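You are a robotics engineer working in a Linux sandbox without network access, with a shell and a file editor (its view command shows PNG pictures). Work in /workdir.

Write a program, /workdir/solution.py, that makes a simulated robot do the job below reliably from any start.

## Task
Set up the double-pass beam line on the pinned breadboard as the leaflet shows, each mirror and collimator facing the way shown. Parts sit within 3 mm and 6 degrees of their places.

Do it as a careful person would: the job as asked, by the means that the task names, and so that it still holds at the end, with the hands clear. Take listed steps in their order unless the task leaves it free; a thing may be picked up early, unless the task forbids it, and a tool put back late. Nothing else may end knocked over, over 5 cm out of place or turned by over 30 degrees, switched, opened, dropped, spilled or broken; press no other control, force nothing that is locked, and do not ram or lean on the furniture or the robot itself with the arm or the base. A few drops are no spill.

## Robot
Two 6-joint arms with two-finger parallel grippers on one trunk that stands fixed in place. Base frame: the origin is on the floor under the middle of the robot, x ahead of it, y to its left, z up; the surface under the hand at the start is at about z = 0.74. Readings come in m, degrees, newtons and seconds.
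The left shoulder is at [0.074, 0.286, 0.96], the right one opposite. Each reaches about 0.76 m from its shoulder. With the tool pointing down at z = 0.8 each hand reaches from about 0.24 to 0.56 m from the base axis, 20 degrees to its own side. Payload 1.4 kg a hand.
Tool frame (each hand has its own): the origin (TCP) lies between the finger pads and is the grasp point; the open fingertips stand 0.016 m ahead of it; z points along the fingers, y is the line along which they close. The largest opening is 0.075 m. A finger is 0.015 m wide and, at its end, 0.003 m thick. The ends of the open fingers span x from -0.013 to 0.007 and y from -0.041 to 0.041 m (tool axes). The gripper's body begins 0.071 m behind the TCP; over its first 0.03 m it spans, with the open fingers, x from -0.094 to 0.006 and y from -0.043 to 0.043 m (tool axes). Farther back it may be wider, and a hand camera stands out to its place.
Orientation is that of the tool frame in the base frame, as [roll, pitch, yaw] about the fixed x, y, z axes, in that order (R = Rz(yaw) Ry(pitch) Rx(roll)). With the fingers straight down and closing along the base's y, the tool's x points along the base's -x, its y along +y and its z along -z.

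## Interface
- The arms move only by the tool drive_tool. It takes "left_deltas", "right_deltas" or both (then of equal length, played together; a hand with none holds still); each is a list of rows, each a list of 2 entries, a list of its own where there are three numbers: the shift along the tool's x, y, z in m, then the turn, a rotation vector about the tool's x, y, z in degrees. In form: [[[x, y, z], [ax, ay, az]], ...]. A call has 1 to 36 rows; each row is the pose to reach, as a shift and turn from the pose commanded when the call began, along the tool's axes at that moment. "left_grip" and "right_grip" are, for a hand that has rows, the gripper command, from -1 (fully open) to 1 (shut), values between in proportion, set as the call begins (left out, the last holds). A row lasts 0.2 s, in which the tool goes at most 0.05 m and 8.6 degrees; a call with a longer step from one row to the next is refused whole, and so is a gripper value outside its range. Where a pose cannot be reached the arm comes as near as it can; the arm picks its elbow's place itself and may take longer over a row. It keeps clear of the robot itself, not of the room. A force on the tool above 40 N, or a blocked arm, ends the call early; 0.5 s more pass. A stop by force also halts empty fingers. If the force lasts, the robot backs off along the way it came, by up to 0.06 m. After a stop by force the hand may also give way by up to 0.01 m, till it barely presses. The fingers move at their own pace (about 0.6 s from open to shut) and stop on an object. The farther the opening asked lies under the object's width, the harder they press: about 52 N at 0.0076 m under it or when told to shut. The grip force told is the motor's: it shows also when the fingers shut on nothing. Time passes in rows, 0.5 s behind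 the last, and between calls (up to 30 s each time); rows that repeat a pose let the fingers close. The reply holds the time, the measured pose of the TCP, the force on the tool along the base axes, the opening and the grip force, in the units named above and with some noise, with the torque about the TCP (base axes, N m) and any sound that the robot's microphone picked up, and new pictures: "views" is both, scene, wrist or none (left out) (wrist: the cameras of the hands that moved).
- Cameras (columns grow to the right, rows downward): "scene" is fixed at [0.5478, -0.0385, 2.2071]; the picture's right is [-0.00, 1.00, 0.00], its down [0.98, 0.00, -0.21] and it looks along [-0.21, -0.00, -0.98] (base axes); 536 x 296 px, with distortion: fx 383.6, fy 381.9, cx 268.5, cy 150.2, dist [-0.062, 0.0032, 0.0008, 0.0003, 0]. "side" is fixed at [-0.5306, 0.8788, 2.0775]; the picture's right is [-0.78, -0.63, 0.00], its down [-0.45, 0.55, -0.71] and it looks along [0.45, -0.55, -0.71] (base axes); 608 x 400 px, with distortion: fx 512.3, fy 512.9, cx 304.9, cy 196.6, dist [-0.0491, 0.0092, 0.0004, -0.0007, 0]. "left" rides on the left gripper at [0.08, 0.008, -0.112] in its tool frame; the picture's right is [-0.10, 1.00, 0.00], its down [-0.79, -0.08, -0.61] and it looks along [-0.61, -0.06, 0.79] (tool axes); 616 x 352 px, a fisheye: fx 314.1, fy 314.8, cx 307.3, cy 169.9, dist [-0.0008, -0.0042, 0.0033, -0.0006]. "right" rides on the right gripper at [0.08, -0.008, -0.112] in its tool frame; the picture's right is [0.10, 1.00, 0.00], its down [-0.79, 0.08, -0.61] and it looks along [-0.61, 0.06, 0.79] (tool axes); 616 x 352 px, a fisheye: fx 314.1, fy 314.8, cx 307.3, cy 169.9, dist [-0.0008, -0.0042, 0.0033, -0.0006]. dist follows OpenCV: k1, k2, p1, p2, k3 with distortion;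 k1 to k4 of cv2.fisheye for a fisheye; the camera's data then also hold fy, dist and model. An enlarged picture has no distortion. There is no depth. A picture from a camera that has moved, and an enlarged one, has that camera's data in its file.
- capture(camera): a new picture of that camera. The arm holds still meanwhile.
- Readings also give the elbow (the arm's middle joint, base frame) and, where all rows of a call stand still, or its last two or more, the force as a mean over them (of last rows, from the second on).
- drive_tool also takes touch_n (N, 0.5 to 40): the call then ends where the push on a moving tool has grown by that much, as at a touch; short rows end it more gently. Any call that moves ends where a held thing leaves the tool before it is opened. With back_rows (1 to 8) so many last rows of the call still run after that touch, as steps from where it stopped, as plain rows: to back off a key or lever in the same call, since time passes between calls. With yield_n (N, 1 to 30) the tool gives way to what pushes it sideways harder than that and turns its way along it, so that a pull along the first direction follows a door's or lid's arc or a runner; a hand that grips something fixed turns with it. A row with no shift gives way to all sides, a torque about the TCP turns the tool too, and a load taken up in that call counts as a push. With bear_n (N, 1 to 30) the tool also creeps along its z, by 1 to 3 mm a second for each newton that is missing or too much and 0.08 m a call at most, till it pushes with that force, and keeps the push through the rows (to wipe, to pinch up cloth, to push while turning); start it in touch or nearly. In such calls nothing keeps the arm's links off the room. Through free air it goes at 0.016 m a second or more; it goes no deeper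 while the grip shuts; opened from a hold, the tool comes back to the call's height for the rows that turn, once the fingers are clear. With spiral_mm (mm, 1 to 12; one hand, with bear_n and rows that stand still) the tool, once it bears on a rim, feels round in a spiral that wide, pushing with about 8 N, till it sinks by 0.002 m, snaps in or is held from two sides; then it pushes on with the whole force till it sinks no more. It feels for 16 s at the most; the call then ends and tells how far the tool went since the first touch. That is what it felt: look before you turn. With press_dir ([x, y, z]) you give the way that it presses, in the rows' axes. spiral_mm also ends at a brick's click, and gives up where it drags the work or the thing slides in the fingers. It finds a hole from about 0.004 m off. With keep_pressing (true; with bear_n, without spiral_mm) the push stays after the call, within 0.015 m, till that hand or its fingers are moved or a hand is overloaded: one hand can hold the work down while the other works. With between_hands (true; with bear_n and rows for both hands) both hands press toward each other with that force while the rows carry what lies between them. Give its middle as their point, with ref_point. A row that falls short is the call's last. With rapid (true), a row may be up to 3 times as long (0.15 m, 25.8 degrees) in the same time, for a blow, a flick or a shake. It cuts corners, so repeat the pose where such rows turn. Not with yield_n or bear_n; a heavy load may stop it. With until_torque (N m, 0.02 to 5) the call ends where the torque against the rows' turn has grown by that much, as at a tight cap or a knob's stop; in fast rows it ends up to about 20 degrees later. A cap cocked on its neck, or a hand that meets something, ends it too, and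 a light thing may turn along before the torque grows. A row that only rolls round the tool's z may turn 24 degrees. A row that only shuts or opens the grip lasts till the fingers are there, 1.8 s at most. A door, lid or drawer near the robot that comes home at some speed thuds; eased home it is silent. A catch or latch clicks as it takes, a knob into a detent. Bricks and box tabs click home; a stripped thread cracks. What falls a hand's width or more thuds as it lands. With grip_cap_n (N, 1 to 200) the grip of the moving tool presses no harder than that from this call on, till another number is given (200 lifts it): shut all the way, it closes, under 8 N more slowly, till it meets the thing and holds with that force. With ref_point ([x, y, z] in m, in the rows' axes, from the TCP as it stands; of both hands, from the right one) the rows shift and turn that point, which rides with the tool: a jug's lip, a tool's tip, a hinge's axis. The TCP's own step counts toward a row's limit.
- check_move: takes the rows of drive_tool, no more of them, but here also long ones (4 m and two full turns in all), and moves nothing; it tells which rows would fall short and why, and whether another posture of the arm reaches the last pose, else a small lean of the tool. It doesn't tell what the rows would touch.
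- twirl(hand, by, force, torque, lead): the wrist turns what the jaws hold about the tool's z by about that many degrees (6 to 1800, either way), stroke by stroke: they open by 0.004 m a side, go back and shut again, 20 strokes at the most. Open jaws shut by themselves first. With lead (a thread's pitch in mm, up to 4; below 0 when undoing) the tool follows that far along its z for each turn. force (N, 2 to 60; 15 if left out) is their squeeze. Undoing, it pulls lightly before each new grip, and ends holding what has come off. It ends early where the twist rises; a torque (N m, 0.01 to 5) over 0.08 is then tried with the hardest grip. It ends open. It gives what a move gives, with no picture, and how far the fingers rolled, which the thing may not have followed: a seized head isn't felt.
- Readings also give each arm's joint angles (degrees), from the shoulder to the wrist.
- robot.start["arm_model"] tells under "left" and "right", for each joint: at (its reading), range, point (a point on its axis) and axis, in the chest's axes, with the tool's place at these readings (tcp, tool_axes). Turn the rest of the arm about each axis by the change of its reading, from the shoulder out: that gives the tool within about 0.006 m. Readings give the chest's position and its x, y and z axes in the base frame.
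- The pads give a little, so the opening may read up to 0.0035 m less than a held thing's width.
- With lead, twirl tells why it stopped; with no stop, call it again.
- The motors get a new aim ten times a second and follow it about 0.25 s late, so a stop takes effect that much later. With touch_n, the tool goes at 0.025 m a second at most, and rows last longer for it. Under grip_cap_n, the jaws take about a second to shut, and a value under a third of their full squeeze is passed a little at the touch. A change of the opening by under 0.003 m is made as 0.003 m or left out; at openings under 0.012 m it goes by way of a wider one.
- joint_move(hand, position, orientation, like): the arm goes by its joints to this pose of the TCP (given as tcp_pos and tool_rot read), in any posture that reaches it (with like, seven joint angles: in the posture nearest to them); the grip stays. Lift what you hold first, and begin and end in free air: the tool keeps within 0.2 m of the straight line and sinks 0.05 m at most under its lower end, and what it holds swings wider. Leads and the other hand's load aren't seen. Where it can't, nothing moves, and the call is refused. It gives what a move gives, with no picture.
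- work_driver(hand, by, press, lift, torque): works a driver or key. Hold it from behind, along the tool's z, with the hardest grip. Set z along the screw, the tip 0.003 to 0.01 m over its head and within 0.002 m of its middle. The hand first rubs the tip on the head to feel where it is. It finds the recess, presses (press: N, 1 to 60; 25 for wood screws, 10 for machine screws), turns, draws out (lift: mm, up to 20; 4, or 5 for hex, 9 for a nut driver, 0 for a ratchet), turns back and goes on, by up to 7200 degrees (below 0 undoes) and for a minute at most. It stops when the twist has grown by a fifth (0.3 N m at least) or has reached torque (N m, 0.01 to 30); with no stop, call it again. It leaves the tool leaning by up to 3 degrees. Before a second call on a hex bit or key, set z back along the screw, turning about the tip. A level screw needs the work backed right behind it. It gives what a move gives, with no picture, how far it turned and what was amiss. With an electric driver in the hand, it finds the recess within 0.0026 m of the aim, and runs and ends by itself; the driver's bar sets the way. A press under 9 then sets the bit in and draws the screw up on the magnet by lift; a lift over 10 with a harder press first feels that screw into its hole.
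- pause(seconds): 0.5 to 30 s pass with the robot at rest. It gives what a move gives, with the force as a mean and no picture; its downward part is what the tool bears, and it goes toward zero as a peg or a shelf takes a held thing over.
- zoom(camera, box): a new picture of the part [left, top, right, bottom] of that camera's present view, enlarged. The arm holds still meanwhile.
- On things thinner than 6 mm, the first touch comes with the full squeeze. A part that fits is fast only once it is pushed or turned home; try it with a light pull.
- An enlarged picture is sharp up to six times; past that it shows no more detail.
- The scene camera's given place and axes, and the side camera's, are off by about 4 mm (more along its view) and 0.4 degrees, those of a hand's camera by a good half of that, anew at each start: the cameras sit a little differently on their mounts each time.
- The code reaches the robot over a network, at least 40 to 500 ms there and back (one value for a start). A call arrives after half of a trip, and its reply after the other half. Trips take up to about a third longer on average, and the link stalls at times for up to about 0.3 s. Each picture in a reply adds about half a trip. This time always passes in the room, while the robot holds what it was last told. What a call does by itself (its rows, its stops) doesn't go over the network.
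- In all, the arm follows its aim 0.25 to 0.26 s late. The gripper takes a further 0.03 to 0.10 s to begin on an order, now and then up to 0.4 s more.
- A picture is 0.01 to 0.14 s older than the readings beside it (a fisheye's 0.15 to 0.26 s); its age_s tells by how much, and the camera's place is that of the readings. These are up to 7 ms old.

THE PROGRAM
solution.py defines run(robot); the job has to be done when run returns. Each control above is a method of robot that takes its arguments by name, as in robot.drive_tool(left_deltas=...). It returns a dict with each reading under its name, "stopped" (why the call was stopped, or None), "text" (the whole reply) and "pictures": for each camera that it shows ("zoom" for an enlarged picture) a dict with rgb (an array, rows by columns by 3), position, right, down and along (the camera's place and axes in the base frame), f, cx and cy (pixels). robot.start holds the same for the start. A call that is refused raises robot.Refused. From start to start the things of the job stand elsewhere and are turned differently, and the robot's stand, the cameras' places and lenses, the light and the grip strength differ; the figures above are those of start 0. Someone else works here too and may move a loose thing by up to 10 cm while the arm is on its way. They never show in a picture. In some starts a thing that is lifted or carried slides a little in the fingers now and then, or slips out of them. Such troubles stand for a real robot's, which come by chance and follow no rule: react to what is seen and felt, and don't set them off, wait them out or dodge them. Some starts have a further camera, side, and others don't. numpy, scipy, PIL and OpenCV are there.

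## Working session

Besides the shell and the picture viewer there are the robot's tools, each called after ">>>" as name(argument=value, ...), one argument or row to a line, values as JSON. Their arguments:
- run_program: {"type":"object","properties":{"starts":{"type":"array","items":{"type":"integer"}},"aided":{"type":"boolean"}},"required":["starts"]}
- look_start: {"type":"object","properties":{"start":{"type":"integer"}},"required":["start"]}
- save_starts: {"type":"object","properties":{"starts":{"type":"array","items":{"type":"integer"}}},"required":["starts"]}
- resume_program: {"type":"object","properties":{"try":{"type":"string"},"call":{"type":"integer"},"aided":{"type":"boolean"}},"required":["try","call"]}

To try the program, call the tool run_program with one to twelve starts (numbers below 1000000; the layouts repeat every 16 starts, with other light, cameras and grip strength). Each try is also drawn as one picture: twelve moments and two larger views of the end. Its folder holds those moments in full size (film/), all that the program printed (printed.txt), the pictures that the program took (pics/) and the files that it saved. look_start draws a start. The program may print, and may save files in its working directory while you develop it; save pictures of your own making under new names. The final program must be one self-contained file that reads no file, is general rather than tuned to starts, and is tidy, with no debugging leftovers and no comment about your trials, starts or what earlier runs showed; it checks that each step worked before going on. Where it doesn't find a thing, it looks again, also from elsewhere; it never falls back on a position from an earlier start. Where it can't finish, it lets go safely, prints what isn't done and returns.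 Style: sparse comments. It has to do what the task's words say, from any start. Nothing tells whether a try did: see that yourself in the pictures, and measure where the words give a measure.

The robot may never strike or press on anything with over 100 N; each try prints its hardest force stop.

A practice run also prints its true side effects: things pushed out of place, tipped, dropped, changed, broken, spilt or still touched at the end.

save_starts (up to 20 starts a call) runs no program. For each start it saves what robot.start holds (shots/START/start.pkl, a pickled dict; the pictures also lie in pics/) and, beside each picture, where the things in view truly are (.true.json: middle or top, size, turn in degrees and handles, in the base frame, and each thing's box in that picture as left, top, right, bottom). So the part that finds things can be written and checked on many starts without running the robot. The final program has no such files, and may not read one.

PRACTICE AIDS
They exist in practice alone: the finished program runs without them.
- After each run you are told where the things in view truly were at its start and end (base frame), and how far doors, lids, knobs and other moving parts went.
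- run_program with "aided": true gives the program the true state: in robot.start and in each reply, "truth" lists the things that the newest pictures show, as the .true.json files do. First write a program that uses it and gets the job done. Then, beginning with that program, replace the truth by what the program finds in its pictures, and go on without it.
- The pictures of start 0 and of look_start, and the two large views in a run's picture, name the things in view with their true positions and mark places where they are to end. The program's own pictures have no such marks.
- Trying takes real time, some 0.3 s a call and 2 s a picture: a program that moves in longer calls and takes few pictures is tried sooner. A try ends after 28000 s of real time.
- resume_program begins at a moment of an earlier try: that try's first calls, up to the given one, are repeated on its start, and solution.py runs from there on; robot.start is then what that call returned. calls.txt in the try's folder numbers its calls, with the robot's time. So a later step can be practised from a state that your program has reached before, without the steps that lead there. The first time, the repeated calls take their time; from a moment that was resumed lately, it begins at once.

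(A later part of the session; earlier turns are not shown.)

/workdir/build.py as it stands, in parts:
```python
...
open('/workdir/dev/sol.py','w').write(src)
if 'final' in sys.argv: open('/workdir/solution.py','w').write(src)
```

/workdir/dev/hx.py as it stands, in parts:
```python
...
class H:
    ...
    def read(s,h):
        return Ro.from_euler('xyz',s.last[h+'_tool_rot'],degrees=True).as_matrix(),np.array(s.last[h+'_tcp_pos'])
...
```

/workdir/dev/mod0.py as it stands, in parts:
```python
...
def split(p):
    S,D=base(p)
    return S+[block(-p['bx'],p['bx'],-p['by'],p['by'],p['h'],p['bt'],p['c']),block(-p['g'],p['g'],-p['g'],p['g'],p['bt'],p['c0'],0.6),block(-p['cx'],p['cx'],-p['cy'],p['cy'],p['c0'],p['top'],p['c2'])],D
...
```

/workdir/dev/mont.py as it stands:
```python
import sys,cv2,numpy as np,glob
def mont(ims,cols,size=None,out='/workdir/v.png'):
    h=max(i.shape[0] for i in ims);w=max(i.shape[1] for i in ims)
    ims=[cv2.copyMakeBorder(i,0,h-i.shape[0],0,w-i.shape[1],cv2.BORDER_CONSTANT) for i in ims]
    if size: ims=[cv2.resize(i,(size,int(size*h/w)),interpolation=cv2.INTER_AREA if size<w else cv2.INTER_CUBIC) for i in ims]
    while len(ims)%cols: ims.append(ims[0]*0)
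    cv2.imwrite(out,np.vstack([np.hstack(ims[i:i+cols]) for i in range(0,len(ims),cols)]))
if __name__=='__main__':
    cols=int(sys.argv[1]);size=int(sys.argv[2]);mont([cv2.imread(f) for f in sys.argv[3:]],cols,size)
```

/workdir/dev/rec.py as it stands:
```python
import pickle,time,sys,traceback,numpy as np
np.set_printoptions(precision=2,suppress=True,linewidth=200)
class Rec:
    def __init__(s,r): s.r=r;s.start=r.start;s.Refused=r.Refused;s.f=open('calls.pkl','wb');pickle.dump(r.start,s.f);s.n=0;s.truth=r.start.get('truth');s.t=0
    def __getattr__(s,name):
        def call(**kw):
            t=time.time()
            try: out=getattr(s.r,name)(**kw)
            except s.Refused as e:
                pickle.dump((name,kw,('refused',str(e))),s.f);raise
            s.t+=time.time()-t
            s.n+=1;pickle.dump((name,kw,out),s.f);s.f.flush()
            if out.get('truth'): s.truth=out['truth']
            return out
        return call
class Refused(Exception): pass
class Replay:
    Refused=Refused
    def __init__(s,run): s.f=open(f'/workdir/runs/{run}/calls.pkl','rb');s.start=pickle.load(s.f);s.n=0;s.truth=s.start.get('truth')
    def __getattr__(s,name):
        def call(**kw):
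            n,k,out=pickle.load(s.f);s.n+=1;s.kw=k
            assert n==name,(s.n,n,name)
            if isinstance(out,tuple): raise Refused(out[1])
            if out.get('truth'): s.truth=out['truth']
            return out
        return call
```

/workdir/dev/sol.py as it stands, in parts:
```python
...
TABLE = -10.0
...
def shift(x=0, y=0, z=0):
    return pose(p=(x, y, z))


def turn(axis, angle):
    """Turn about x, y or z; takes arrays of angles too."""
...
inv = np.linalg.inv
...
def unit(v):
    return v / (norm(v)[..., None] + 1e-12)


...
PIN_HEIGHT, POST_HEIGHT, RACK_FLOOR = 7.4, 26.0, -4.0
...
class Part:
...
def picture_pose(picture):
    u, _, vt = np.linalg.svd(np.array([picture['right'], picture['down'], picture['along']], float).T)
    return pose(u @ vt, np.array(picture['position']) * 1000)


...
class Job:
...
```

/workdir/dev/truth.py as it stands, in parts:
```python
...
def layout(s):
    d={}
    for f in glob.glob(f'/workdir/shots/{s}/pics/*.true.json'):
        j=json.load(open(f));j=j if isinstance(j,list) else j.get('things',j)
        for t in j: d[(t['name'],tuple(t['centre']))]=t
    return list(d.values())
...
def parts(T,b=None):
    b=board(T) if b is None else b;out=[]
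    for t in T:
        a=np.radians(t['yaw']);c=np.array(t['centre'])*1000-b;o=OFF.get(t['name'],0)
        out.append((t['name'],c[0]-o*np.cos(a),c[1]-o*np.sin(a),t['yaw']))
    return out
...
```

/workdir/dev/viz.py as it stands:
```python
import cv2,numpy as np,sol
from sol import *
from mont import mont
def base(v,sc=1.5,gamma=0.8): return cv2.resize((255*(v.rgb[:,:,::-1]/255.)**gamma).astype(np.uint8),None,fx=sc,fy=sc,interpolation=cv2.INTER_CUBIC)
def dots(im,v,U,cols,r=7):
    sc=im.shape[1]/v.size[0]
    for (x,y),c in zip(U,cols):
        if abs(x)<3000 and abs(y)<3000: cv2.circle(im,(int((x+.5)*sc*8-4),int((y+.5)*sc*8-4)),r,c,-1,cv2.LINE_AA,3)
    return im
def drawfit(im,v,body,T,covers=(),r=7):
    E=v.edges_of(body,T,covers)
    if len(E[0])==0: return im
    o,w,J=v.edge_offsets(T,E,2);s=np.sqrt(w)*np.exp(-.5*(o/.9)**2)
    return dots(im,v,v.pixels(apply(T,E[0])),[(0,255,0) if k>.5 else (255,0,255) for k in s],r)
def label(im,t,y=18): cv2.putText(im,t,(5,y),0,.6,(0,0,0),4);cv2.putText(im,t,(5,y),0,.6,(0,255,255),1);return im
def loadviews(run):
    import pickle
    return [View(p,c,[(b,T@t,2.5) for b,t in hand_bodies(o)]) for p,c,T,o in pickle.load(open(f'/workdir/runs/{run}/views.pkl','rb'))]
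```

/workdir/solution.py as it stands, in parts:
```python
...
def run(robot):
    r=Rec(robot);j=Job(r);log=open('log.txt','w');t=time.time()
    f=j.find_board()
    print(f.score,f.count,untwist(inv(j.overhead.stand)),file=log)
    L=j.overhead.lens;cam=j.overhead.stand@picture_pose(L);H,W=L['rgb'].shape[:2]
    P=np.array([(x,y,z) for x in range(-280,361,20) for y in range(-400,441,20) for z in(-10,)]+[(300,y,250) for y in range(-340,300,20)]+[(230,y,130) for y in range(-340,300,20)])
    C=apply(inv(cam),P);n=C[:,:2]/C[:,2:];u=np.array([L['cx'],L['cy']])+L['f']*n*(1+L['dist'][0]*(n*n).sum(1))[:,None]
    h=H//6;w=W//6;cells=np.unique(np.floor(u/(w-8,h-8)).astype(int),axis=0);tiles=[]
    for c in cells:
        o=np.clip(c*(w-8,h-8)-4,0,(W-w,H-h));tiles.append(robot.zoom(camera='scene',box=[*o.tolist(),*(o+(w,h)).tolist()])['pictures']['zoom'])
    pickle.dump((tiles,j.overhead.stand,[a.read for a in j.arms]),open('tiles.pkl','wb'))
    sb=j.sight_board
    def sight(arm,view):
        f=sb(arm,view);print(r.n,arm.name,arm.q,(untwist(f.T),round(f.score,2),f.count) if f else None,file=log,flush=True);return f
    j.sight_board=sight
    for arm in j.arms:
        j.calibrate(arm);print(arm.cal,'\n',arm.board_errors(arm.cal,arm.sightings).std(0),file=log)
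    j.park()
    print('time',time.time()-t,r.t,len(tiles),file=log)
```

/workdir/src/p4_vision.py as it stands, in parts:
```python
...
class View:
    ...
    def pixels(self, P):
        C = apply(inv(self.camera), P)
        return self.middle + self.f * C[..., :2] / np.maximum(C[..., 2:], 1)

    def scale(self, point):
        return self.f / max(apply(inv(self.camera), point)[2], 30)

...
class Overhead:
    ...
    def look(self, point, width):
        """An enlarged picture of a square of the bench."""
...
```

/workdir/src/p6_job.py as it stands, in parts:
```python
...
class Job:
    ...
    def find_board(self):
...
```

```bash
cd /workdir && cat runs/012_start*/log.txt | sed 's/np.float64//;s/array//'; df -h /workdir | tail -1
```

```text
0.8088572241141945 1152 [550.19   0.1  760.68   0.18  -0.03   0.15]
6 right [ 45.82  21.97  94.78  44.64 113.54  48.01] (([11.32, -4.75,  7.87, -0.12, -1.75, -0.49]), (0.85), 922)
8 right [15.72 42.45 61.59 63.21 76.02 10.73] (([-2.18, -0.34, -6.49, -0.67,  0.38,  0.3 ]), (0.87), 968)
10 right [  2.78  13.35 113.56  28.03  62.45 -32.28] (([-1.96,  0.48,  1.13, -0.03,  0.01,  0.21]), (0.74), 1056)
12 right [ 50.69  49.33  47.69  62.52 106.54  74.35] (([-0.4 , -0.19,  1.24,  0.06,  0.04, -0.07]), (0.87), 794)
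14 right [ 32.53  53.12  54.62  66.08 110.46 -65.61] (([ 0.48, -2.49, -0.49, -0.14, -0.18, -0.13]), (0.85), 535)
17 right [ 22.51  29.61  82.55  48.92  84.31 100.63] (([-0.3 ,  0.14, -0.51, -0.06, -0.03,  0.05]), (0.93), 642)
20 right [ 31.64  33.1   87.94  26.99  82.24 -49.36] (([-0.92, -0.4 ,  0.1 ,  0.02,  0.06,  0.09]), (0.94), 574)
22 right [  1.41  32.25  76.08  61.16  63.27 -71.21] (([ 0.06, -0.18,  0.42,  0.03, -0.06,  0.04]), (0.81), 890)
24 right [ 21.62  20.77 107.07  22.8   93.6   20.52] (([ 0.67, -0.44,  0.37, -0.  , -0.09, -0.01]), (0.85), 761)
26 right [ 31.46  38.36  59.75  75.12 103.96   4.56] (([ 0.56, -0.56,  0.05, -0.04, -0.05, -0.07]), (0.85), 856)
28 right [ 26.49  51.54  45.8   64.72  73.58 -55.52] (([-0.28, -0.25,  0.97, -0.1 , -0.05, -0.  ]), (0.92), 594)
30 right [26.2  44.65 50.88 70.86 82.71 83.79] (([-0.39,  0.24, -0.47, -0.06,  0.01,  0.04]), (0.89), 759)
[-0.25  0.25 -0.02  1.63 -2.28 -0.36  0.    0.04  0.08  0.1   0.71  0.2  -0.21 -0.07 -0.02 -0.04 -0.12 -0.04 -1.66  0.18 -2.55 -0.23  0.03  0.06  5.63  3.82  2.05 -0.14 -0.76 -0.35] 
 [0.28 0.33 0.42 0.03 0.04 0.05]
33 left [ 48.81  25.7   89.65  40.49 108.86  39.37] (([  6.  ,   9.56, -17.25,   4.06,   2.47,  -0.84]), (0.86), 956)
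35 left [  7.3   11.35 117.35  20.22  67.62 -13.43] None
37 left [  8.73  48.15  50.41  72.92  73.4  -17.91] (([-4.17,  0.12, -0.8 ,  0.54, -0.13, -0.16]), (0.82), 914)
39 left [ 33.29  43.31  52.47  73.6   95.04 100.12] (([-1.61,  0.88, -2.58,  0.06,  0.27, -0.07]), (0.86), 633)
42 left [ 35.25  45.88  55.56  69.72 111.95 -56.27] (([ 0.38, -1.92,  1.01, -0.03, -0.3 , -0.26]), (0.92), 452)
45 left [10.76 25.58 91.44 43.63 74.34 90.01] (([ 0.87,  0.05, -0.74, -0.03,  0.2 ,  0.06]), (0.87), 468)
47 left [ 21.63  23.48  89.72  46.02  94.76 -37.47] (([-1.  ,  1.19,  0.31,  0.03, -0.21,  0.07]), (0.74), 817)
49 left [ 57.13  48.99  51.26  60.88 116.89  21.53] (([-0.62, -1.49,  0.34, -0.2 ,  0.01, -0.17]), (0.91), 709)
51 left [  0.94  37.26  79.24  53.44  51.98 -51.28] (([ 0.17, -1.15,  1.13, -0.29,  0.19, -0.06]), (0.71), 928)
53 left [ 34.11   8.47 116.82  19.29  96.78  14.95] (([ 0.04, -0.61,  0.05, -0.03,  0.13, -0.08]), (0.83), 1030)
55 left [40.75 45.82 47.52 66.35 89.49 24.59] (([ 0.34, -0.06, -1.13, -0.07,  0.11, -0.03]), (0.9), 758)
57 left [21.83 35.62 73.71 51.07 73.91 12.89] (([-1.46, -1.84, -0.53, -0.08,  0.1 , -0.24]), (0.85), 989)
59 left [ 25.72  40.52  72.82  41.63  74.51 -65.57] (([-0.23, -1.21, -0.18, -0.1 ,  0.01, -0.17]), (0.88), 699)
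[ -0.07   0.46  -0.63  -3.07  -0.73   1.34   0.     0.04   0.07   0.36   0.75   0.53  -0.21  -0.02  -0.03  -0.    -0.03  -0.02   1.87   1.08  -1.99  -0.15   0.01  -0.06 -18.49  11.87   6.45  -0.24
  -0.81   0.04] 
 [0.45 0.73 0.44 0.06 0.13 0.09]
time 154.63816332817078 137.8242084980011 17
0.8210455855568551 1152 [563.65 -48.06 749.97   0.43  -0.42   0.38]
6 right [ 38.75  16.28 102.99  39.38 111.08  40.57] (([ -4.74, -18.71,  -5.02,  -1.07,   0.26,  -1.13]), (0.87), 962)
8 right [ 9.61 44.29 58.62 65.89 74.55  4.32] (([-3.48,  3.16, -4.92, -0.68,  0.52,  0.28]), (0.91), 953)
10 right [ -5.59  17.46 107.73  34.09  59.55 -41.13] (([ 0.54, -2.77,  1.12,  0.  ,  0.05, -0.03]), (0.74), 1123)
12 right [ 35.1   50.66  52.62  66.67 109.99  67.31] (([ 0.36, -1.22,  0.44, -0.12, -0.03,  0.08]), (0.89), 777)
14 right [ 31.05  53.65  57.12  61.71 111.42 -65.9 ] (([-0.62,  0.84, -0.32,  0.01, -0.17,  0.06]), (0.88), 492)
17 right [15.53 28.94 83.75 49.11 82.29 93.87] (([-0.1 ,  0.29, -0.2 ,  0.08,  0.01, -0.06]), (0.96), 585)
19 right [ 22.64  11.53 113.36  20.01  88.58 -26.49] (([ 0.44, -0.24, -0.05,  0.01, -0.03, -0.01]), (0.87), 901)
21 right [ 10.07  40.61  75.58  47.02  79.87 -82.44] (([-0.1 , -0.49, -0.03,  0.  ,  0.02, -0.01]), (0.83), 570)
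23 right [33.41 34.54 76.76 45.08 92.44 -3.56] (([-0.33,  0.34, -0.44,  0.06,  0.08, -0.  ]), (0.9), 612)
25 right [ 50.46  35.87  75.79  49.39 116.31  65.31] (([-0.49,  0.71,  0.56,  0.07,  0.05,  0.02]), (0.82), 891)
27 right [ 29.89  48.37  49.27  64.39  83.54 -56.24] (([-0.08,  0.86, -0.02,  0.  , -0.04,  0.06]), (0.88), 487)
29 right [19.91 42.45 54.42 69.85 80.71 77.41] (([-0.4 ,  0.92,  0.29,  0.16,  0.04, -0.05]), (0.91), 786)
[-0.1   0.44 -0.53 -0.1  -1.86 -0.72  0.    0.04  0.08  0.27  0.6   0.47 -0.14 -0.06 -0.03  0.01 -0.02 -0.01 -1.58  1.75 -3.79 -0.05  0.06  0.08 10.11  6.15  4.3  -0.29 -1.08 -0.13] 
 [0.23 0.45 0.2  0.04 0.03 0.03]
32 left [ 51.89  36.26  73.03  47.43 110.33  42.84] (([ -5.79, -12.55,   1.82,   3.11,  -0.72,  -3.6 ]), (0.86), 946)
34 left [ 15.09  15.27 113.31  17.92  71.14  -6.69] None
36 left [26.77 43.05 61.48 54.46 76.03 18.3 ] (([-0.4 ,  2.96,  1.36, -0.63, -0.69, -0.05]), (0.86), 941)
38 left [  6.97  39.43  76.51  49.8   52.74 -43.98] (([-1.42,  0.18, -1.41, -0.06,  0.01, -0.38]), (0.76), 870)
40 left [ 39.44  16.74 107.32  21.25 100.27  19.88] (([-1.84,  0.95,  0.14,  0.06, -0.  , -0.07]), (0.81), 997)
42 left [17.47 30.87 83.91 45.18 76.29 96.7 ] (([-0.04, -0.8 ,  0.75, -0.  , -0.11,  0.02]), (0.94), 403)
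45 left [ 25.71  32.54  86.95  37.34  89.51 -50.83] (([-1.08, -0.79, -0.98,  0.01,  0.02, -0.32]), (0.84), 492)
47 left [ 34.49  50.98  52.68  65.26 104.77  93.54] (([ 1.02,  0.17,  0.43,  0.02, -0.17,  0.01]), (0.87), 446)
50 left [ 38.16  53.7   50.56  46.91  84.8  -53.19] (([-0.15, -0.41,  0.26, -0.11, -0.14,  0.07]), (0.88), 583)
52 left [ 36.88  41.25  55.51  68.54 105.16  -4.89] (([ 1.25,  1.9 ,  0.16,  0.11, -0.07,  0.18]), (0.85), 918)
54 left [18.54 51.39 56.99 60.78 79.21 99.82] (([ 0.93, -0.61,  1.26, -0.1 , -0.15,  0.01]), (0.89), 345)
56 left [29.77 34.07 79.95 47.51 97.73 68.04] (([-0.32, -0.93,  0.41, -0.08,  0.02, -0.05]), (0.86), 448)
58 left [ 18.61  34.94  65.12  65.38  85.19 -49.45] (([-0.71,  1.2 , -0.4 ,  0.16,  0.07,  0.1 ]), (0.79), 607)
[-0.57 -0.55 -0.34  0.09 -1.37  4.18  0.    0.04  0.11  0.21  0.77  0.39 -0.18 -0.01 -0.06 -0.01 -0.05  0.06 -0.04  1.5   3.16  0.02  0.2   0.11  4.25 14.58 -4.62  0.16 -0.17 -0.02] 
 [0.51 0.65 0.26 0.06 0.06 0.1 ]
time 153.15755558013916 135.73056769371033 22
/dev/vda        252G  2.8G   79G   4% /
```

```bash
cd /workdir && python3 - <<'E'
s=open('solution.py').read();open('solution.py','w').write(s[:s.index("    sb=j.sight_board")])
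E
```

```text
(no output)
```

>>> run_program(
  starts=[17,19,20,21,22,23,24,27,28,29,30,31],
  aided=true,
)

```text
start 17: the program ran to its end; ended at 14 s after 31 calls; force stops 0; side effects: none; picture: runs/013_start17/film.png
truly, at the start (base frame, m): input collimator middle [0.622, -0.057, 0.763], turned 20.0 degrees; isolator middle [0.279, -0.2, 0.762], turned -14.0 degrees; splitter block middle [0.373, 0.127, 0.762], turned 130.0 degrees; modulator middle [0.352, -0.053, 0.766], turned -179.0 degrees; iris mount middle [0.374, 0.223, 0.767], turned -165.0 degrees; end mirror middle [0.306, 0.242, 0.763], turned 8.0 degrees; folding mirror middle [0.356, -0.242, 0.763], turned 139.0 degrees; shutter block middle [0.439, 0.302, 0.763], turned -132.0 degrees; output collimator middle [0.273, -0.125, 0.763], turned -130.0 degrees; slotted holder middle [0.608, 0.256, 0.757], turned -152.0 degrees; slotted holder middle [0.372, 0.416, 0.757], turned 58.0 degrees; slotted holder middle [0.532, 0.307, 0.757], turned 48.0 degrees; slotted holder middle [0.36, 0.046, 0.757], turned 27.0 degrees; half-wave plate middle [0.539, -0.274, 0.77], turned -90.0 degrees; framed lens middle [0.539, -0.226, 0.77], turned -90.0 degrees; quarter-wave plate middle [0.467, -0.226, 0.77], turned -90.0 degrees
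truly, at the end (base frame, m): input collimator middle [0.622, -0.057, 0.763], turned 20.0 degrees; isolator middle [0.279, -0.2, 0.762], turned -14.0 degrees; splitter block middle [0.373, 0.127, 0.762], turned 130.0 degrees; modulator middle [0.352, -0.053, 0.766], turned -179.0 degrees; iris mount middle [0.374, 0.223, 0.767], turned -165.0 degrees; end mirror middle [0.306, 0.242, 0.763], turned 8.0 degrees; folding mirror middle [0.356, -0.242, 0.763], turned 139.0 degrees; shutter block middle [0.439, 0.302, 0.763], turned -132.0 degrees; output collimator middle [0.273, -0.125, 0.763], turned -130.0 degrees; slotted holder middle [0.608, 0.256, 0.757], turned -152.0 degrees; slotted holder middle [0.372, 0.416, 0.757], turned 58.0 degrees; slotted holder middle [0.532, 0.307, 0.757], turned 48.0 degrees; slotted holder middle [0.36, 0.046, 0.757], turned 27.0 degrees; half-wave plate middle [0.539, -0.274, 0.77], turned -90.0 degrees; framed lens middle [0.539, -0.226, 0.77], turned -90.0 degrees; quarter-wave plate middle [0.467, -0.226, 0.77], turned -90.0 degrees

start 19: the program ran to its end; ended at 21 s after 34 calls; force stops 0; side effects: none; picture: runs/013_start19/film.png
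truly, at the start (base frame, m): input collimator middle [0.578, 0.104, 0.763], turned -88.0 degrees; isolator middle [0.296, -0.358, 0.762], turned 41.0 degrees; splitter block middle [0.236, -0.145, 0.762], turned 149.0 degrees; modulator middle [0.313, -0.178, 0.766], turned 106.0 degrees; iris mount middle [0.254, 0.004, 0.767], turned 126.0 degrees; end mirror middle [0.476, 0.129, 0.763], turned 75.0 degrees; folding mirror middle [0.257, -0.427, 0.763], turned 74.0 degrees; shutter block middle [0.311, 0.173, 0.763], turned 178.0 degrees; output collimator middle [0.291, -0.275, 0.763], turned -143.0 degrees; slotted holder middle [0.559, -0.217, 0.757], turned 175.0 degrees; slotted holder middle [0.478, 0.205, 0.757], turned -112.0 degrees; slotted holder middle [0.331, 0.076, 0.757], turned -101.0 degrees; slotted holder middle [0.371, 0.168, 0.757], turned -4.0 degrees; half-wave plate middle [0.489, -0.424, 0.77], turned -90.0 degrees; framed lens middle [0.489, -0.376, 0.77], turned -90.0 degrees; quarter-wave plate middle [0.417, -0.376, 0.77], turned -90.0 degrees
truly, at the end (base frame, m): input collimator middle [0.578, 0.104, 0.763], turned -88.0 degrees; isolator middle [0.296, -0.358, 0.762], turned 41.0 degrees; splitter block middle [0.236, -0.145, 0.762], turned 149.0 degrees; modulator middle [0.313, -0.178, 0.766], turned 106.0 degrees; iris mount middle [0.254, 0.004, 0.767], turned 126.0 degrees; end mirror middle [0.476, 0.129, 0.763], turned 75.0 degrees; folding mirror middle [0.257, -0.427, 0.763], turned 74.0 degrees; shutter block middle [0.311, 0.173, 0.763], turned 178.0 degrees; output collimator middle [0.291, -0.275, 0.763], turned -143.0 degrees; slotted holder middle [0.559, -0.217, 0.757], turned 175.0 degrees; slotted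 holder middle [0.478, 0.205, 0.757], turned -112.0 degrees; slotted holder middle [0.331, 0.076, 0.757], turned -101.0 degrees; slotted holder middle [0.371, 0.168, 0.757], turned -4.0 degrees; half-wave plate middle [0.489, -0.424, 0.77], turned -90.0 degrees; framed lens middle [0.489, -0.376, 0.77], turned -90.0 degrees; quarter-wave plate middle [0.417, -0.376, 0.77], turned -90.0 degrees

start 20: the program ran to its end; ended at 8 s after 28 calls; force stops 0; side effects: none; picture: runs/013_start20/film.png
truly, at the start (base frame, m): input collimator middle [0.36, 0.251, 0.763], turned -177.0 degrees; isolator middle [0.292, -0.12, 0.762], turned 152.0 degrees; splitter block middle [0.39, 0.172, 0.762], turned -126.0 degrees; modulator middle [0.623, -0.367, 0.766], turned 179.0 degrees; iris mount middle [0.363, -0.169, 0.767], turned 13.0 degrees; end mirror middle [0.32, 0.078, 0.763], turned -104.0 degrees; folding mirror middle [0.296, -0.262, 0.763], turned 49.0 degrees; shutter block middle [0.545, 0.271, 0.763], turned -19.0 degrees; output collimator middle [0.296, -0.374, 0.763], turned -63.0 degrees; slotted holder middle [0.477, 0.268, 0.757], turned -124.0 degrees; slotted holder middle [0.295, 0.282, 0.757], turned 98.0 degrees; slotted holder middle [0.693, 0.166, 0.757], turned 136.0 degrees; slotted holder middle [0.348, -0.021, 0.757], turned -128.0 degrees; half-wave plate middle [0.539, -0.374, 0.77], turned -90.0 degrees; framed lens middle [0.539, -0.326, 0.77], turned -90.0 degrees; quarter-wave plate middle [0.467, -0.326, 0.77], turned -90.0 degrees
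truly, at the end (base frame, m): input collimator middle [0.36, 0.251, 0.763], turned -177.0 degrees; isolator middle [0.292, -0.12, 0.762], turned 152.0 degrees; splitter block middle [0.39, 0.172, 0.762], turned -126.0 degrees; modulator middle [0.623, -0.367, 0.766], turned 179.0 degrees; iris mount middle [0.363, -0.169, 0.767], turned 13.0 degrees; end mirror middle [0.32, 0.078, 0.763], turned -104.0 degrees; folding mirror middle [0.296, -0.262, 0.763], turned 49.0 degrees; shutter block middle [0.545, 0.271, 0.763], turned -19.0 degrees; output collimator middle [0.296, -0.374, 0.763], turned -63.0 degrees; slotted holder middle [0.477, 0.268, 0.757], turned -124.0 degrees; slotted holder middle [0.295, 0.282, 0.757], turned 98.0 degrees; slotted holder middle [0.693, 0.166, 0.757], turned 136.0 degrees; slotted holder middle [0.348, -0.021, 0.757], turned -128.0 degrees; half-wave plate middle [0.539, -0.374, 0.77], turned -90.0 degrees; framed lens middle [0.539, -0.326, 0.77], turned -90.0 degrees; quarter-wave plate middle [0.467, -0.326, 0.77], turned -90.0 degrees

start 21: the program ran to its end; ended at 7 s after 33 calls; force stops 0; side effects: none; picture: runs/013_start21/film.png
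truly, at the start (base frame, m): input collimator middle [0.643, 0.183, 0.763], turned 134.0 degrees; isolator middle [0.377, -0.109, 0.762], turned 100.0 degrees; splitter block middle [0.327, 0.025, 0.762], turned -112.0 degrees; modulator middle [0.327, -0.26, 0.766], turned 127.0 degrees; iris mount middle [0.585, 0.245, 0.767], turned 93.0 degrees; end mirror middle [0.471, 0.204, 0.763], turned 105.0 degrees; folding mirror middle [0.434, -0.333, 0.763], turned -36.0 degrees; shutter block middle [0.396, 0.21, 0.763], turned -27.0 degrees; output collimator middle [0.406, -0.172, 0.763], turned 120.0 degrees; slotted holder middle [0.558, 0.183, 0.757], turned 89.0 degrees; slotted holder middle [0.751, 0.181, 0.757], turned 60.0 degrees; slotted holder middle [0.39, 0.298, 0.757], turned 88.0 degrees; slotted holder middle [0.412, -0.021, 0.757], turned -137.0 degrees; half-wave plate middle [0.589, -0.374, 0.77], turned -90.0 degrees; framed lens middle [0.589, -0.326, 0.77], turned -90.0 degrees; quarter-wave plate middle [0.517, -0.326, 0.77], turned -90.0 degrees
truly, at the end (base frame, m): input collimator middle [0.643, 0.183, 0.763], turned 134.0 degrees; isolator middle [0.377, -0.109, 0.762], turned 100.0 degrees; splitter block middle [0.327, 0.025, 0.762], turned -112.0 degrees; modulator middle [0.327, -0.26, 0.766], turned 127.0 degrees; iris mount middle [0.585, 0.245, 0.767], turned 93.0 degrees; end mirror middle [0.471, 0.204, 0.763], turned 105.0 degrees; folding mirror middle [0.434, -0.333, 0.763], turned -36.0 degrees; shutter block middle [0.396, 0.21, 0.763], turned -27.0 degrees; output collimator middle [0.406, -0.172, 0.763], turned 120.0 degrees; slotted holder middle [0.558, 0.183, 0.757], turned 89.0 degrees; slotted holder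 middle [0.751, 0.181, 0.757], turned 60.0 degrees; slotted holder middle [0.39, 0.298, 0.757], turned 88.0 degrees; slotted holder middle [0.412, -0.021, 0.757], turned -137.0 degrees; half-wave plate middle [0.589, -0.374, 0.77], turned -90.0 degrees; framed lens middle [0.589, -0.326, 0.77], turned -90.0 degrees; quarter-wave plate middle [0.517, -0.326, 0.77], turned -90.0 degrees

start 22: the program ran to its end; ended at 11 s after 26 calls; force stops 0; side effects: none; picture: runs/013_start22/film.png
truly, at the start (base frame, m): input collimator middle [0.468, -0.06, 0.763], turned -131.0 degrees; isolator middle [0.727, 0.093, 0.762], turned 106.0 degrees; splitter block middle [0.388, -0.1, 0.762], turned -108.0 degrees; modulator middle [0.396, -0.279, 0.766], turned -36.0 degrees; iris mount middle [0.406, 0.078, 0.767], turned 79.0 degrees; end mirror middle [0.496, 0.187, 0.763], turned -175.0 degrees; folding mirror middle [0.482, -0.375, 0.763], turned -132.0 degrees; shutter block middle [0.572, 0.195, 0.763], turned 110.0 degrees; output collimator middle [0.477, -0.148, 0.763], turned -129.0 degrees; slotted holder middle [0.473, 0.05, 0.757], turned -158.0 degrees; slotted holder middle [0.461, 0.274, 0.757], turned -116.0 degrees; slotted holder middle [0.666, 0.173, 0.757], turned -104.0 degrees; slotted holder middle [0.393, -0.186, 0.757], turned 93.0 degrees; half-wave plate middle [0.639, -0.374, 0.77], turned -90.0 degrees; framed lens middle [0.639, -0.326, 0.77], turned -90.0 degrees; quarter-wave plate middle [0.567, -0.326, 0.77], turned -90.0 degrees
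truly, at the end (base frame, m): input collimator middle [0.468, -0.06, 0.763], turned -131.0 degrees; isolator middle [0.727, 0.093, 0.762], turned 106.0 degrees; splitter block middle [0.388, -0.1, 0.762], turned -108.0 degrees; modulator middle [0.396, -0.279, 0.766], turned -36.0 degrees; iris mount middle [0.406, 0.078, 0.767], turned 79.0 degrees; end mirror middle [0.496, 0.187, 0.763], turned -175.0 degrees; folding mirror middle [0.482, -0.375, 0.763], turned -132.0 degrees; shutter block middle [0.572, 0.195, 0.763], turned 110.0 degrees; output collimator middle [0.477, -0.148, 0.763], turned -129.0 degrees; slotted holder middle [0.473, 0.05, 0.757], turned -158.0 degrees; slotted holder middle [0.461, 0.274, 0.757], turned -116.0 degrees; slotted holder middle [0.666, 0.173, 0.757], turned -104.0 degrees; slotted holder middle [0.393, -0.186, 0.757], turned 93.0 degrees; half-wave plate middle [0.639, -0.374, 0.77], turned -90.0 degrees; framed lens middle [0.639, -0.326, 0.77], turned -90.0 degrees; quarter-wave plate middle [0.567, -0.326, 0.77], turned -90.0 degrees

start 23: the program ran to its end; ended at 7 s after 28 calls; force stops 0; side effects: none; picture: runs/013_start23/film.png
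truly, at the start (base frame, m): input collimator middle [0.486, 0.159, 0.763], turned -172.0 degrees; isolator middle [0.266, -0.239, 0.762], turned -114.0 degrees; splitter block middle [0.401, 0.23, 0.762], turned 118.0 degrees; modulator middle [0.584, -0.324, 0.766], turned -148.0 degrees; iris mount middle [0.271, 0.034, 0.767], turned 38.0 degrees; end mirror middle [0.381, 0.143, 0.763], turned 63.0 degrees; folding mirror middle [0.246, -0.413, 0.763], turned -160.0 degrees; shutter block middle [0.229, 0.166, 0.763], turned -13.0 degrees; output collimator middle [0.316, -0.152, 0.763], turned -30.0 degrees; slotted holder middle [0.286, -0.037, 0.757], turned 82.0 degrees; slotted holder middle [0.325, 0.258, 0.757], turned 49.0 degrees; slotted holder middle [0.556, 0.223, 0.757], turned -137.0 degrees; slotted holder middle [0.289, -0.315, 0.757], turned 42.0 degrees; half-wave plate middle [0.489, -0.424, 0.77], turned -90.0 degrees; framed lens middle [0.489, -0.376, 0.77], turned -90.0 degrees; quarter-wave plate middle [0.417, -0.376, 0.77], turned -90.0 degrees
truly, at the end (base frame, m): input collimator middle [0.486, 0.159, 0.763], turned -172.0 degrees; isolator middle [0.266, -0.239, 0.762], turned -114.0 degrees; splitter block middle [0.401, 0.23, 0.762], turned 118.0 degrees; modulator middle [0.584, -0.324, 0.766], turned -148.0 degrees; iris mount middle [0.271, 0.034, 0.767], turned 38.0 degrees; end mirror middle [0.381, 0.143, 0.763], turned 63.0 degrees; folding mirror middle [0.246, -0.413, 0.763], turned -160.0 degrees; shutter block middle [0.229, 0.166, 0.763], turned -13.0 degrees; output collimator middle [0.316, -0.152, 0.763], turned -30.0 degrees; slotted holder middle [0.286, -0.037, 0.757], turned 82.0 degrees; slotted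 holder middle [0.325, 0.258, 0.757], turned 49.0 degrees; slotted holder middle [0.556, 0.223, 0.757], turned -137.0 degrees; slotted holder middle [0.289, -0.315, 0.757], turned 42.0 degrees; half-wave plate middle [0.489, -0.424, 0.77], turned -90.0 degrees; framed lens middle [0.489, -0.376, 0.77], turned -90.0 degrees; quarter-wave plate middle [0.417, -0.376, 0.77], turned -90.0 degrees

start 24: the program ran to its end; ended at 27 s after 37 calls; force stops 0; side effects: none; picture: runs/013_start24/film.png
truly, at the start (base frame, m): input collimator middle [0.518, 0.397, 0.763], turned 83.0 degrees; isolator middle [0.439, 0.04, 0.762], turned -175.0 degrees; splitter block middle [0.326, 0.149, 0.762], turned -39.0 degrees; modulator middle [0.431, 0.19, 0.766], turned 63.0 degrees; iris mount middle [0.36, -0.086, 0.767], turned 162.0 degrees; end mirror middle [0.376, 0.33, 0.763], turned 90.0 degrees; folding mirror middle [0.657, -0.193, 0.763], turned -145.0 degrees; shutter block middle [0.357, 0.059, 0.763], turned 71.0 degrees; output collimator middle [0.678, -0.096, 0.763], turned -23.0 degrees; slotted holder middle [0.618, 0.311, 0.757], turned -84.0 degrees; slotted holder middle [0.504, 0.318, 0.757], turned -168.0 degrees; slotted holder middle [0.648, 0.38, 0.757], turned 46.0 degrees; slotted holder middle [0.444, 0.269, 0.757], turned 89.0 degrees; half-wave plate middle [0.589, -0.274, 0.77], turned -90.0 degrees; framed lens middle [0.589, -0.226, 0.77], turned -90.0 degrees; quarter-wave plate middle [0.517, -0.226, 0.77], turned -90.0 degrees
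truly, at the end (base frame, m): input collimator middle [0.518, 0.397, 0.763], turned 83.0 degrees; isolator middle [0.439, 0.04, 0.762], turned -175.0 degrees; splitter block middle [0.326, 0.149, 0.762], turned -39.0 degrees; modulator middle [0.431, 0.19, 0.766], turned 63.0 degrees; iris mount middle [0.36, -0.086, 0.767], turned 162.0 degrees; end mirror middle [0.376, 0.33, 0.763], turned 90.0 degrees; folding mirror middle [0.657, -0.193, 0.763], turned -145.0 degrees; shutter block middle [0.357, 0.059, 0.763], turned 71.0 degrees; output collimator middle [0.678, -0.096, 0.763], turned -23.0 degrees; slotted holder middle [0.618, 0.311, 0.757], turned -84.0 degrees; slotted holder middle [0.504, 0.318, 0.757], turned -168.0 degrees; slotted holder middle [0.648, 0.38, 0.757], turned 46.0 degrees; slotted holder middle [0.444, 0.269, 0.757], turned 89.0 degrees; half-wave plate middle [0.589, -0.274, 0.77], turned -90.0 degrees; framed lens middle [0.589, -0.226, 0.77], turned -90.0 degrees; quarter-wave plate middle [0.517, -0.226, 0.77], turned -90.0 degrees

start 27: the program ran to its end; ended at 10 s after 34 calls; force stops 0; side effects: none; picture: runs/013_start27/film.png
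truly, at the start (base frame, m): input collimator middle [0.502, 0.361, 0.763], turned -19.0 degrees; isolator middle [0.626, 0.193, 0.762], turned 40.0 degrees; splitter block middle [0.358, 0.287, 0.762], turned 154.0 degrees; modulator middle [0.336, -0.102, 0.766], turned 59.0 degrees; iris mount middle [0.308, 0.179, 0.767], turned 3.0 degrees; end mirror middle [0.414, 0.383, 0.763], turned 22.0 degrees; folding mirror middle [0.308, -0.027, 0.763], turned -59.0 degrees; shutter block middle [0.336, 0.364, 0.763], turned -124.0 degrees; output collimator middle [0.368, 0.081, 0.763], turned 75.0 degrees; slotted holder middle [0.338, 0.445, 0.757], turned 164.0 degrees; slotted holder middle [0.382, 0.146, 0.757], turned -63.0 degrees; slotted holder middle [0.536, 0.421, 0.757], turned -89.0 degrees; slotted holder middle [0.368, 0.212, 0.757], turned 94.0 degrees; half-wave plate middle [0.539, -0.224, 0.77], turned -90.0 degrees; framed lens middle [0.539, -0.176, 0.77], turned -90.0 degrees; quarter-wave plate middle [0.467, -0.176, 0.77], turned -90.0 degrees
truly, at the end (base frame, m): input collimator middle [0.502, 0.361, 0.763], turned -19.0 degrees; isolator middle [0.626, 0.193, 0.762], turned 40.0 degrees; splitter block middle [0.358, 0.287, 0.762], turned 154.0 degrees; modulator middle [0.336, -0.102, 0.766], turned 59.0 degrees; iris mount middle [0.308, 0.179, 0.767], turned 3.0 degrees; end mirror middle [0.414, 0.383, 0.763], turned 22.0 degrees; folding mirror middle [0.308, -0.027, 0.763], turned -59.0 degrees; shutter block middle [0.336, 0.364, 0.763], turned -124.0 degrees; output collimator middle [0.368, 0.081, 0.763], turned 75.0 degrees; slotted holder middle [0.338, 0.445, 0.757], turned 164.0 degrees; slotted holder middle [0.382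, 0.146, 0.757], turned -63.0 degrees; slotted holder middle [0.536, 0.421, 0.757], turned -89.0 degrees; slotted holder middle [0.368, 0.212, 0.757], turned 94.0 degrees; half-wave plate middle [0.539, -0.224, 0.77], turned -90.0 degrees; framed lens middle [0.539, -0.176, 0.77], turned -90.0 degrees; quarter-wave plate middle [0.467, -0.176, 0.77], turned -90.0 degrees

start 28: the program ran to its end; ended at 10 s after 31 calls; force stops 0; side effects: none; picture: runs/013_start28/film.png
truly, at the start (base frame, m): input collimator middle [0.598, 0.168, 0.763], turned -19.0 degrees; isolator middle [0.295, 0.003, 0.762], turned 146.0 degrees; splitter block middle [0.447, 0.282, 0.762], turned -89.0 degrees; modulator middle [0.289, -0.209, 0.766], turned 11.0 degrees; iris mount middle [0.227, 0.143, 0.767], turned 154.0 degrees; end mirror middle [0.324, 0.104, 0.763], turned -94.0 degrees; folding mirror middle [0.245, -0.282, 0.763], turned 105.0 degrees; shutter block middle [0.353, 0.325, 0.763], turned 78.0 degrees; output collimator middle [0.561, -0.315, 0.763], turned 119.0 degrees; slotted holder middle [0.388, 0.187, 0.757], turned -175.0 degrees; slotted holder middle [0.274, 0.262, 0.757], turned -55.0 degrees; slotted holder middle [0.458, 0.2, 0.757], turned -26.0 degrees; slotted holder middle [0.326, -0.297, 0.757], turned -11.0 degrees; half-wave plate middle [0.489, -0.374, 0.77], turned -90.0 degrees; framed lens middle [0.489, -0.326, 0.77], turned -90.0 degrees; quarter-wave plate middle [0.417, -0.326, 0.77], turned -90.0 degrees
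truly, at the end (base frame, m): input collimator middle [0.598, 0.168, 0.763], turned -19.0 degrees; isolator middle [0.295, 0.003, 0.762], turned 146.0 degrees; splitter block middle [0.447, 0.282, 0.762], turned -89.0 degrees; modulator middle [0.289, -0.209, 0.766], turned 11.0 degrees; iris mount middle [0.227, 0.143, 0.767], turned 154.0 degrees; end mirror middle [0.324, 0.104, 0.763], turned -94.0 degrees; folding mirror middle [0.245, -0.282, 0.763], turned 105.0 degrees; shutter block middle [0.353, 0.325, 0.763], turned 78.0 degrees; output collimator middle [0.561, -0.315, 0.763], turned 119.0 degrees; slotted holder middle [0.388, 0.187, 0.757], turned -175.0 degrees; slotted holder middle [0.274, 0.262, 0.757], turned -55.0 degrees; slotted holder middle [0.458, 0.2, 0.757], turned -26.0 degrees; slotted holder middle [0.326, -0.297, 0.757], turned -11.0 degrees; half-wave plate middle [0.489, -0.374, 0.77], turned -90.0 degrees; framed lens middle [0.489, -0.326, 0.77], turned -90.0 degrees; quarter-wave plate middle [0.417, -0.326, 0.77], turned -90.0 degrees

start 29: the program ran to its end; ended at 15 s after 27 calls; force stops 0; side effects: none; picture: runs/013_start29/film.png
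truly, at the start (base frame, m): input collimator middle [0.613, 0.007, 0.763], turned -38.0 degrees; isolator middle [0.641, -0.249, 0.762], turned 158.0 degrees; splitter block middle [0.297, 0.023, 0.762], turned 169.0 degrees; modulator middle [0.34, -0.125, 0.766], turned 64.0 degrees; iris mount middle [0.633, -0.105, 0.767], turned 50.0 degrees; end mirror middle [0.457, 0.188, 0.763], turned -69.0 degrees; folding mirror middle [0.336, -0.423, 0.763], turned 92.0 degrees; shutter block middle [0.349, -0.19, 0.763], turned -131.0 degrees; output collimator middle [0.332, -0.267, 0.763], turned 60.0 degrees; slotted holder middle [0.302, 0.133, 0.757], turned 6.0 degrees; slotted holder middle [0.364, 0.235, 0.757], turned 42.0 degrees; slotted holder middle [0.617, 0.129, 0.757], turned -141.0 degrees; slotted holder middle [0.373, -0.021, 0.757], turned -78.0 degrees; half-wave plate middle [0.539, -0.424, 0.77], turned -90.0 degrees; framed lens middle [0.539, -0.376, 0.77], turned -90.0 degrees; quarter-wave plate middle [0.467, -0.376, 0.77], turned -90.0 degrees
truly, at the end (base frame, m): input collimator middle [0.613, 0.007, 0.763], turned -38.0 degrees; isolator middle [0.641, -0.249, 0.762], turned 158.0 degrees; splitter block middle [0.297, 0.023, 0.762], turned 169.0 degrees; modulator middle [0.34, -0.125, 0.766], turned 64.0 degrees; iris mount middle [0.633, -0.105, 0.767], turned 50.0 degrees; end mirror middle [0.457, 0.188, 0.763], turned -69.0 degrees; folding mirror middle [0.336, -0.423, 0.763], turned 92.0 degrees; shutter block middle [0.349, -0.19, 0.763], turned -131.0 degrees; output collimator middle [0.332, -0.267, 0.763], turned 60.0 degrees; slotted holder middle [0.302, 0.133, 0.757], turned 6.0 degrees; slotted holder middle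 [0.364, 0.235, 0.757], turned 42.0 degrees; slotted holder middle [0.617, 0.129, 0.757], turned -141.0 degrees; slotted holder middle [0.373, -0.021, 0.757], turned -78.0 degrees; half-wave plate middle [0.539, -0.424, 0.77], turned -90.0 degrees; framed lens middle [0.539, -0.376, 0.77], turned -90.0 degrees; quarter-wave plate middle [0.467, -0.376, 0.77], turned -90.0 degrees

start 30: the program ran to its end; ended at 9 s after 25 calls; force stops 0; side effects: none; picture: runs/013_start30/film.png
truly, at the start (base frame, m): input collimator middle [0.248, 0.106, 0.763], turned 36.0 degrees; isolator middle [0.31, -0.316, 0.762], turned 35.0 degrees; splitter block middle [0.309, 0.021, 0.762], turned -132.0 degrees; modulator middle [0.587, -0.208, 0.766], turned -167.0 degrees; iris mount middle [0.576, -0.027, 0.767], turned 123.0 degrees; end mirror middle [0.405, 0.157, 0.763], turned 140.0 degrees; folding mirror middle [0.244, -0.229, 0.763], turned 157.0 degrees; shutter block middle [0.318, -0.146, 0.763], turned -57.0 degrees; output collimator middle [0.623, -0.351, 0.763], turned 2.0 degrees; slotted holder middle [0.222, -0.021, 0.757], turned 171.0 degrees; slotted holder middle [0.325, 0.21, 0.757], turned -97.0 degrees; slotted holder middle [0.54, 0.214, 0.757], turned -77.0 degrees; slotted holder middle [0.246, -0.102, 0.757], turned -13.0 degrees; half-wave plate middle [0.489, -0.424, 0.77], turned -90.0 degrees; framed lens middle [0.489, -0.376, 0.77], turned -90.0 degrees; quarter-wave plate middle [0.417, -0.376, 0.77], turned -90.0 degrees
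truly, at the end (base frame, m): input collimator middle [0.248, 0.106, 0.763], turned 36.0 degrees; isolator middle [0.31, -0.316, 0.762], turned 35.0 degrees; splitter block middle [0.309, 0.021, 0.762], turned -132.0 degrees; modulator middle [0.587, -0.208, 0.766], turned -167.0 degrees; iris mount middle [0.576, -0.027, 0.767], turned 123.0 degrees; end mirror middle [0.405, 0.157, 0.763], turned 140.0 degrees; folding mirror middle [0.244, -0.229, 0.763], turned 157.0 degrees; shutter block middle [0.318, -0.146, 0.763], turned -57.0 degrees; output collimator middle [0.623, -0.351, 0.763], turned 2.0 degrees; slotted holder middle [0.222, -0.021, 0.757], turned 171.0 degrees; slotted holder middle [0.325, 0.21, 0.757], turned -97.0 degrees; slotted holder middle [0.54, 0.214, 0.757], turned -77.0 degrees; slotted holder middle [0.246, -0.102, 0.757], turned -13.0 degrees; half-wave plate middle [0.489, -0.424, 0.77], turned -90.0 degrees; framed lens middle [0.489, -0.376, 0.77], turned -90.0 degrees; quarter-wave plate middle [0.417, -0.376, 0.77], turned -90.0 degrees

start 31: the program ran to its end; ended at 6 s after 26 calls; force stops 0; side effects: none; picture: runs/013_start31/film.png
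truly, at the start (base frame, m): input collimator middle [0.714, 0.214, 0.763], turned -58.0 degrees; isolator middle [0.358, 0.085, 0.762], turned 72.0 degrees; splitter block middle [0.325, -0.156, 0.762], turned -7.0 degrees; modulator middle [0.621, -0.172, 0.766], turned 31.0 degrees; iris mount middle [0.376, 0.153, 0.767], turned 34.0 degrees; end mirror middle [0.302, 0.218, 0.763], turned -11.0 degrees; folding mirror middle [0.323, -0.274, 0.763], turned -146.0 degrees; shutter block middle [0.299, -0.017, 0.763], turned -113.0 degrees; output collimator middle [0.318, -0.083, 0.763], turned 170.0 degrees; slotted holder middle [0.304, 0.331, 0.757], turned -117.0 degrees; slotted holder middle [0.527, 0.258, 0.757], turned -64.0 degrees; slotted holder middle [0.467, 0.338, 0.757], turned 104.0 degrees; slotted holder middle [0.295, 0.142, 0.757], turned 170.0 degrees; half-wave plate middle [0.539, -0.324, 0.77], turned -90.0 degrees; framed lens middle [0.539, -0.276, 0.77], turned -90.0 degrees; quarter-wave plate middle [0.467, -0.276, 0.77], turned -90.0 degrees
truly, at the end (base frame, m): input collimator middle [0.714, 0.214, 0.763], turned -58.0 degrees; isolator middle [0.358, 0.085, 0.762], turned 72.0 degrees; splitter block middle [0.325, -0.156, 0.762], turned -7.0 degrees; modulator middle [0.621, -0.172, 0.766], turned 31.0 degrees; iris mount middle [0.376, 0.153, 0.767], turned 34.0 degrees; end mirror middle [0.302, 0.218, 0.763], turned -11.0 degrees; folding mirror middle [0.323, -0.274, 0.763], turned -146.0 degrees; shutter block middle [0.299, -0.017, 0.763], turned -113.0 degrees; output collimator middle [0.318, -0.083, 0.763], turned 170.0 degrees; slotted holder middle [0.304, 0.331, 0.757], turned -117.0 degrees; slotted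 holder middle [0.527, 0.258, 0.757], turned -64.0 degrees; slotted holder middle [0.467, 0.338, 0.757], turned 104.0 degrees; slotted holder middle [0.295, 0.142, 0.757], turned 170.0 degrees; half-wave plate middle [0.539, -0.324, 0.77], turned -90.0 degrees; framed lens middle [0.539, -0.276, 0.77], turned -90.0 degrees; quarter-wave plate middle [0.467, -0.276, 0.77], turned -90.0 degrees
```

```bash
cd /workdir/dev && cat ../runs/013_start*/log.txt && cat > fake.py <<'E'
from rec import *
from viz import *
import truth,glob
NAME={'shutter block':'shutter','splitter block':'splitter','iris mount':'iris','slotted holder':'holder','half-wave plate':'red frame','framed lens':'blue frame','quarter-wave plate':'yellow frame'}
RUNS=['012_start2','012_start9']+[f'013_start{s}' for s in (17,19,20,21,22,23,24,27,28,29,30,31)]
def trueparts(s):
    T=truth.layout(s%16);return [Part(NAME.get(n,n),shift(x,y,RACK_FLOOR if 'frame' in NAME.get(n,n) else TABLE)@turn('z',a)) for n,x,y,a in truth.parts(T)+[('green frame',-36,-314,-90)]]
class Fake:
    def __init__(s,run):
        s.r=Replay(run);s.start=s.r.start;s.tiles=pickle.load(open(f'/workdir/runs/{run}/tiles.pkl','rb'))[0];s.n=0;s.num=int(run.split('start')[1])
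    def joint_move(s,**k): return s.r.joint_move(**k)
    def zoom(s,camera,box):
        s.n+=1
        if s.n<=2: 
            out=s.r.zoom();
            if s.n==1: s.wide=out['pictures']['zoom']
            return out
        L=s.start['pictures']['scene'];C=picture_pose(L);c=(np.array(box[:2])+box[2:])/2
        d=unit(np.r_[(c-(L['cx'],L['cy']))/L['f'],1]);x=unit(np.cross((0,1,0),d));R=C[:3,:3]@np.array([x,np.cross(d,x),d]).T
        H,W=L['rgb'].shape[:2];z=W/(box[2]-box[0]);f=L['f']*z;K=np.array([[f,0,W/2],[0,f,H/2],[0,0,1]]);k=2 if z<4.5 else 1
        out=np.zeros((H*k,W*k,3),np.uint8)
        for t in [s.wide]+s.tiles:
            Kt=np.array([[t['f'],0,t['cx']],[0,t['f'],t['cy']],[0,0,1]]);M=np.array([[k,0,(k-1)/2],[0,k,(k-1)/2],[0,0,1]])@K@R.T@picture_pose(t)[:3,:3]@inv(Kt)
            m=np.zeros(t['rgb'].shape[:2],np.uint8);m[3:-3,3:-3]=1;m=cv2.warpPerspective(m,M,(W*k,H*k),flags=0)>0
            if m.any(): out[m]=cv2.warpPerspective(t['rgb'],M,(W*k,H*k),flags=cv2.INTER_CUBIC)[m]
        return {'pictures':{'zoom':dict(rgb=cv2.resize(out,(W,H),interpolation=cv2.INTER_AREA),f=f,cx=W/2,cy=H/2,position=L['position'],right=R[:,0],down=R[:,1],along=R[:,2])}}
def job(run):
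    r=Fake(run);j=Job(r);j.find_board();return j,trueparts(r.num)
E
cat > t8.py <<'E'
from fake import *
ims=[]
for run in RUNS:
    j,P=job(run)
    for n in ('folding mirror','splitter','iris','holder','end mirror','isolator'):
        p=[p for p in P if p.name==n][0];v=j.overhead.look(p.middle,190);u=v.pixels(p.middle).round().astype(int);h=int(38*v.scale(p.middle))
        im=cv2.getRectSubPix(v.rgb[:,:,::-1].copy(),(2*h,2*h),tuple(map(float,u)));im=cv2.resize(im,(140,140),interpolation=cv2.INTER_CUBIC);cv2.circle(im,(70,70),1,(0,255,0));ims.append(im)
mont([ims[6*i+k] for k in range(6) for i in range(14)],14)
E
python3 t8.py
```

```text
0.8119848395208681 1152 [505.7   43.35 750.01   0.66  -0.43   0.06]
0.7920901970682527 1041 [ 461.61 -113.25  763.13    0.17    0.38   -0.28]
0.7936355358778949 1152 [511.09 -60.14 753.14   0.4    0.17  -0.32]
0.838076145949636 1164 [555.2  -63.4  755.04   0.62  -0.39   0.27]
0.838305778351454 1152 [605.73 -49.2  759.21   0.7   -0.54  -0.14]
0.824738069403088 1152 [ 455.75 -114.6   755.09    0.05   -0.21    0.19]
0.7897123377606275 1152 [556.5   33.37 759.55  -0.11  -0.13  -0.11]
0.8291012530223894 1152 [500.42  97.37 768.72   0.16  -0.27  -0.16]
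0.7901285035261025 1041 [459.79 -59.12 763.9    0.39   0.13  -0.42]
0.8082780250634996 1152 [516.04 -99.97 759.7    0.73  -0.7   -0.13]
0.8137413656850436 1041 [ 459.3  -113.56  758.09    0.26   -0.38    0.25]
0.7658438863067669 1035 [507.13  -5.57 752.92   0.59   0.13   0.06]
```

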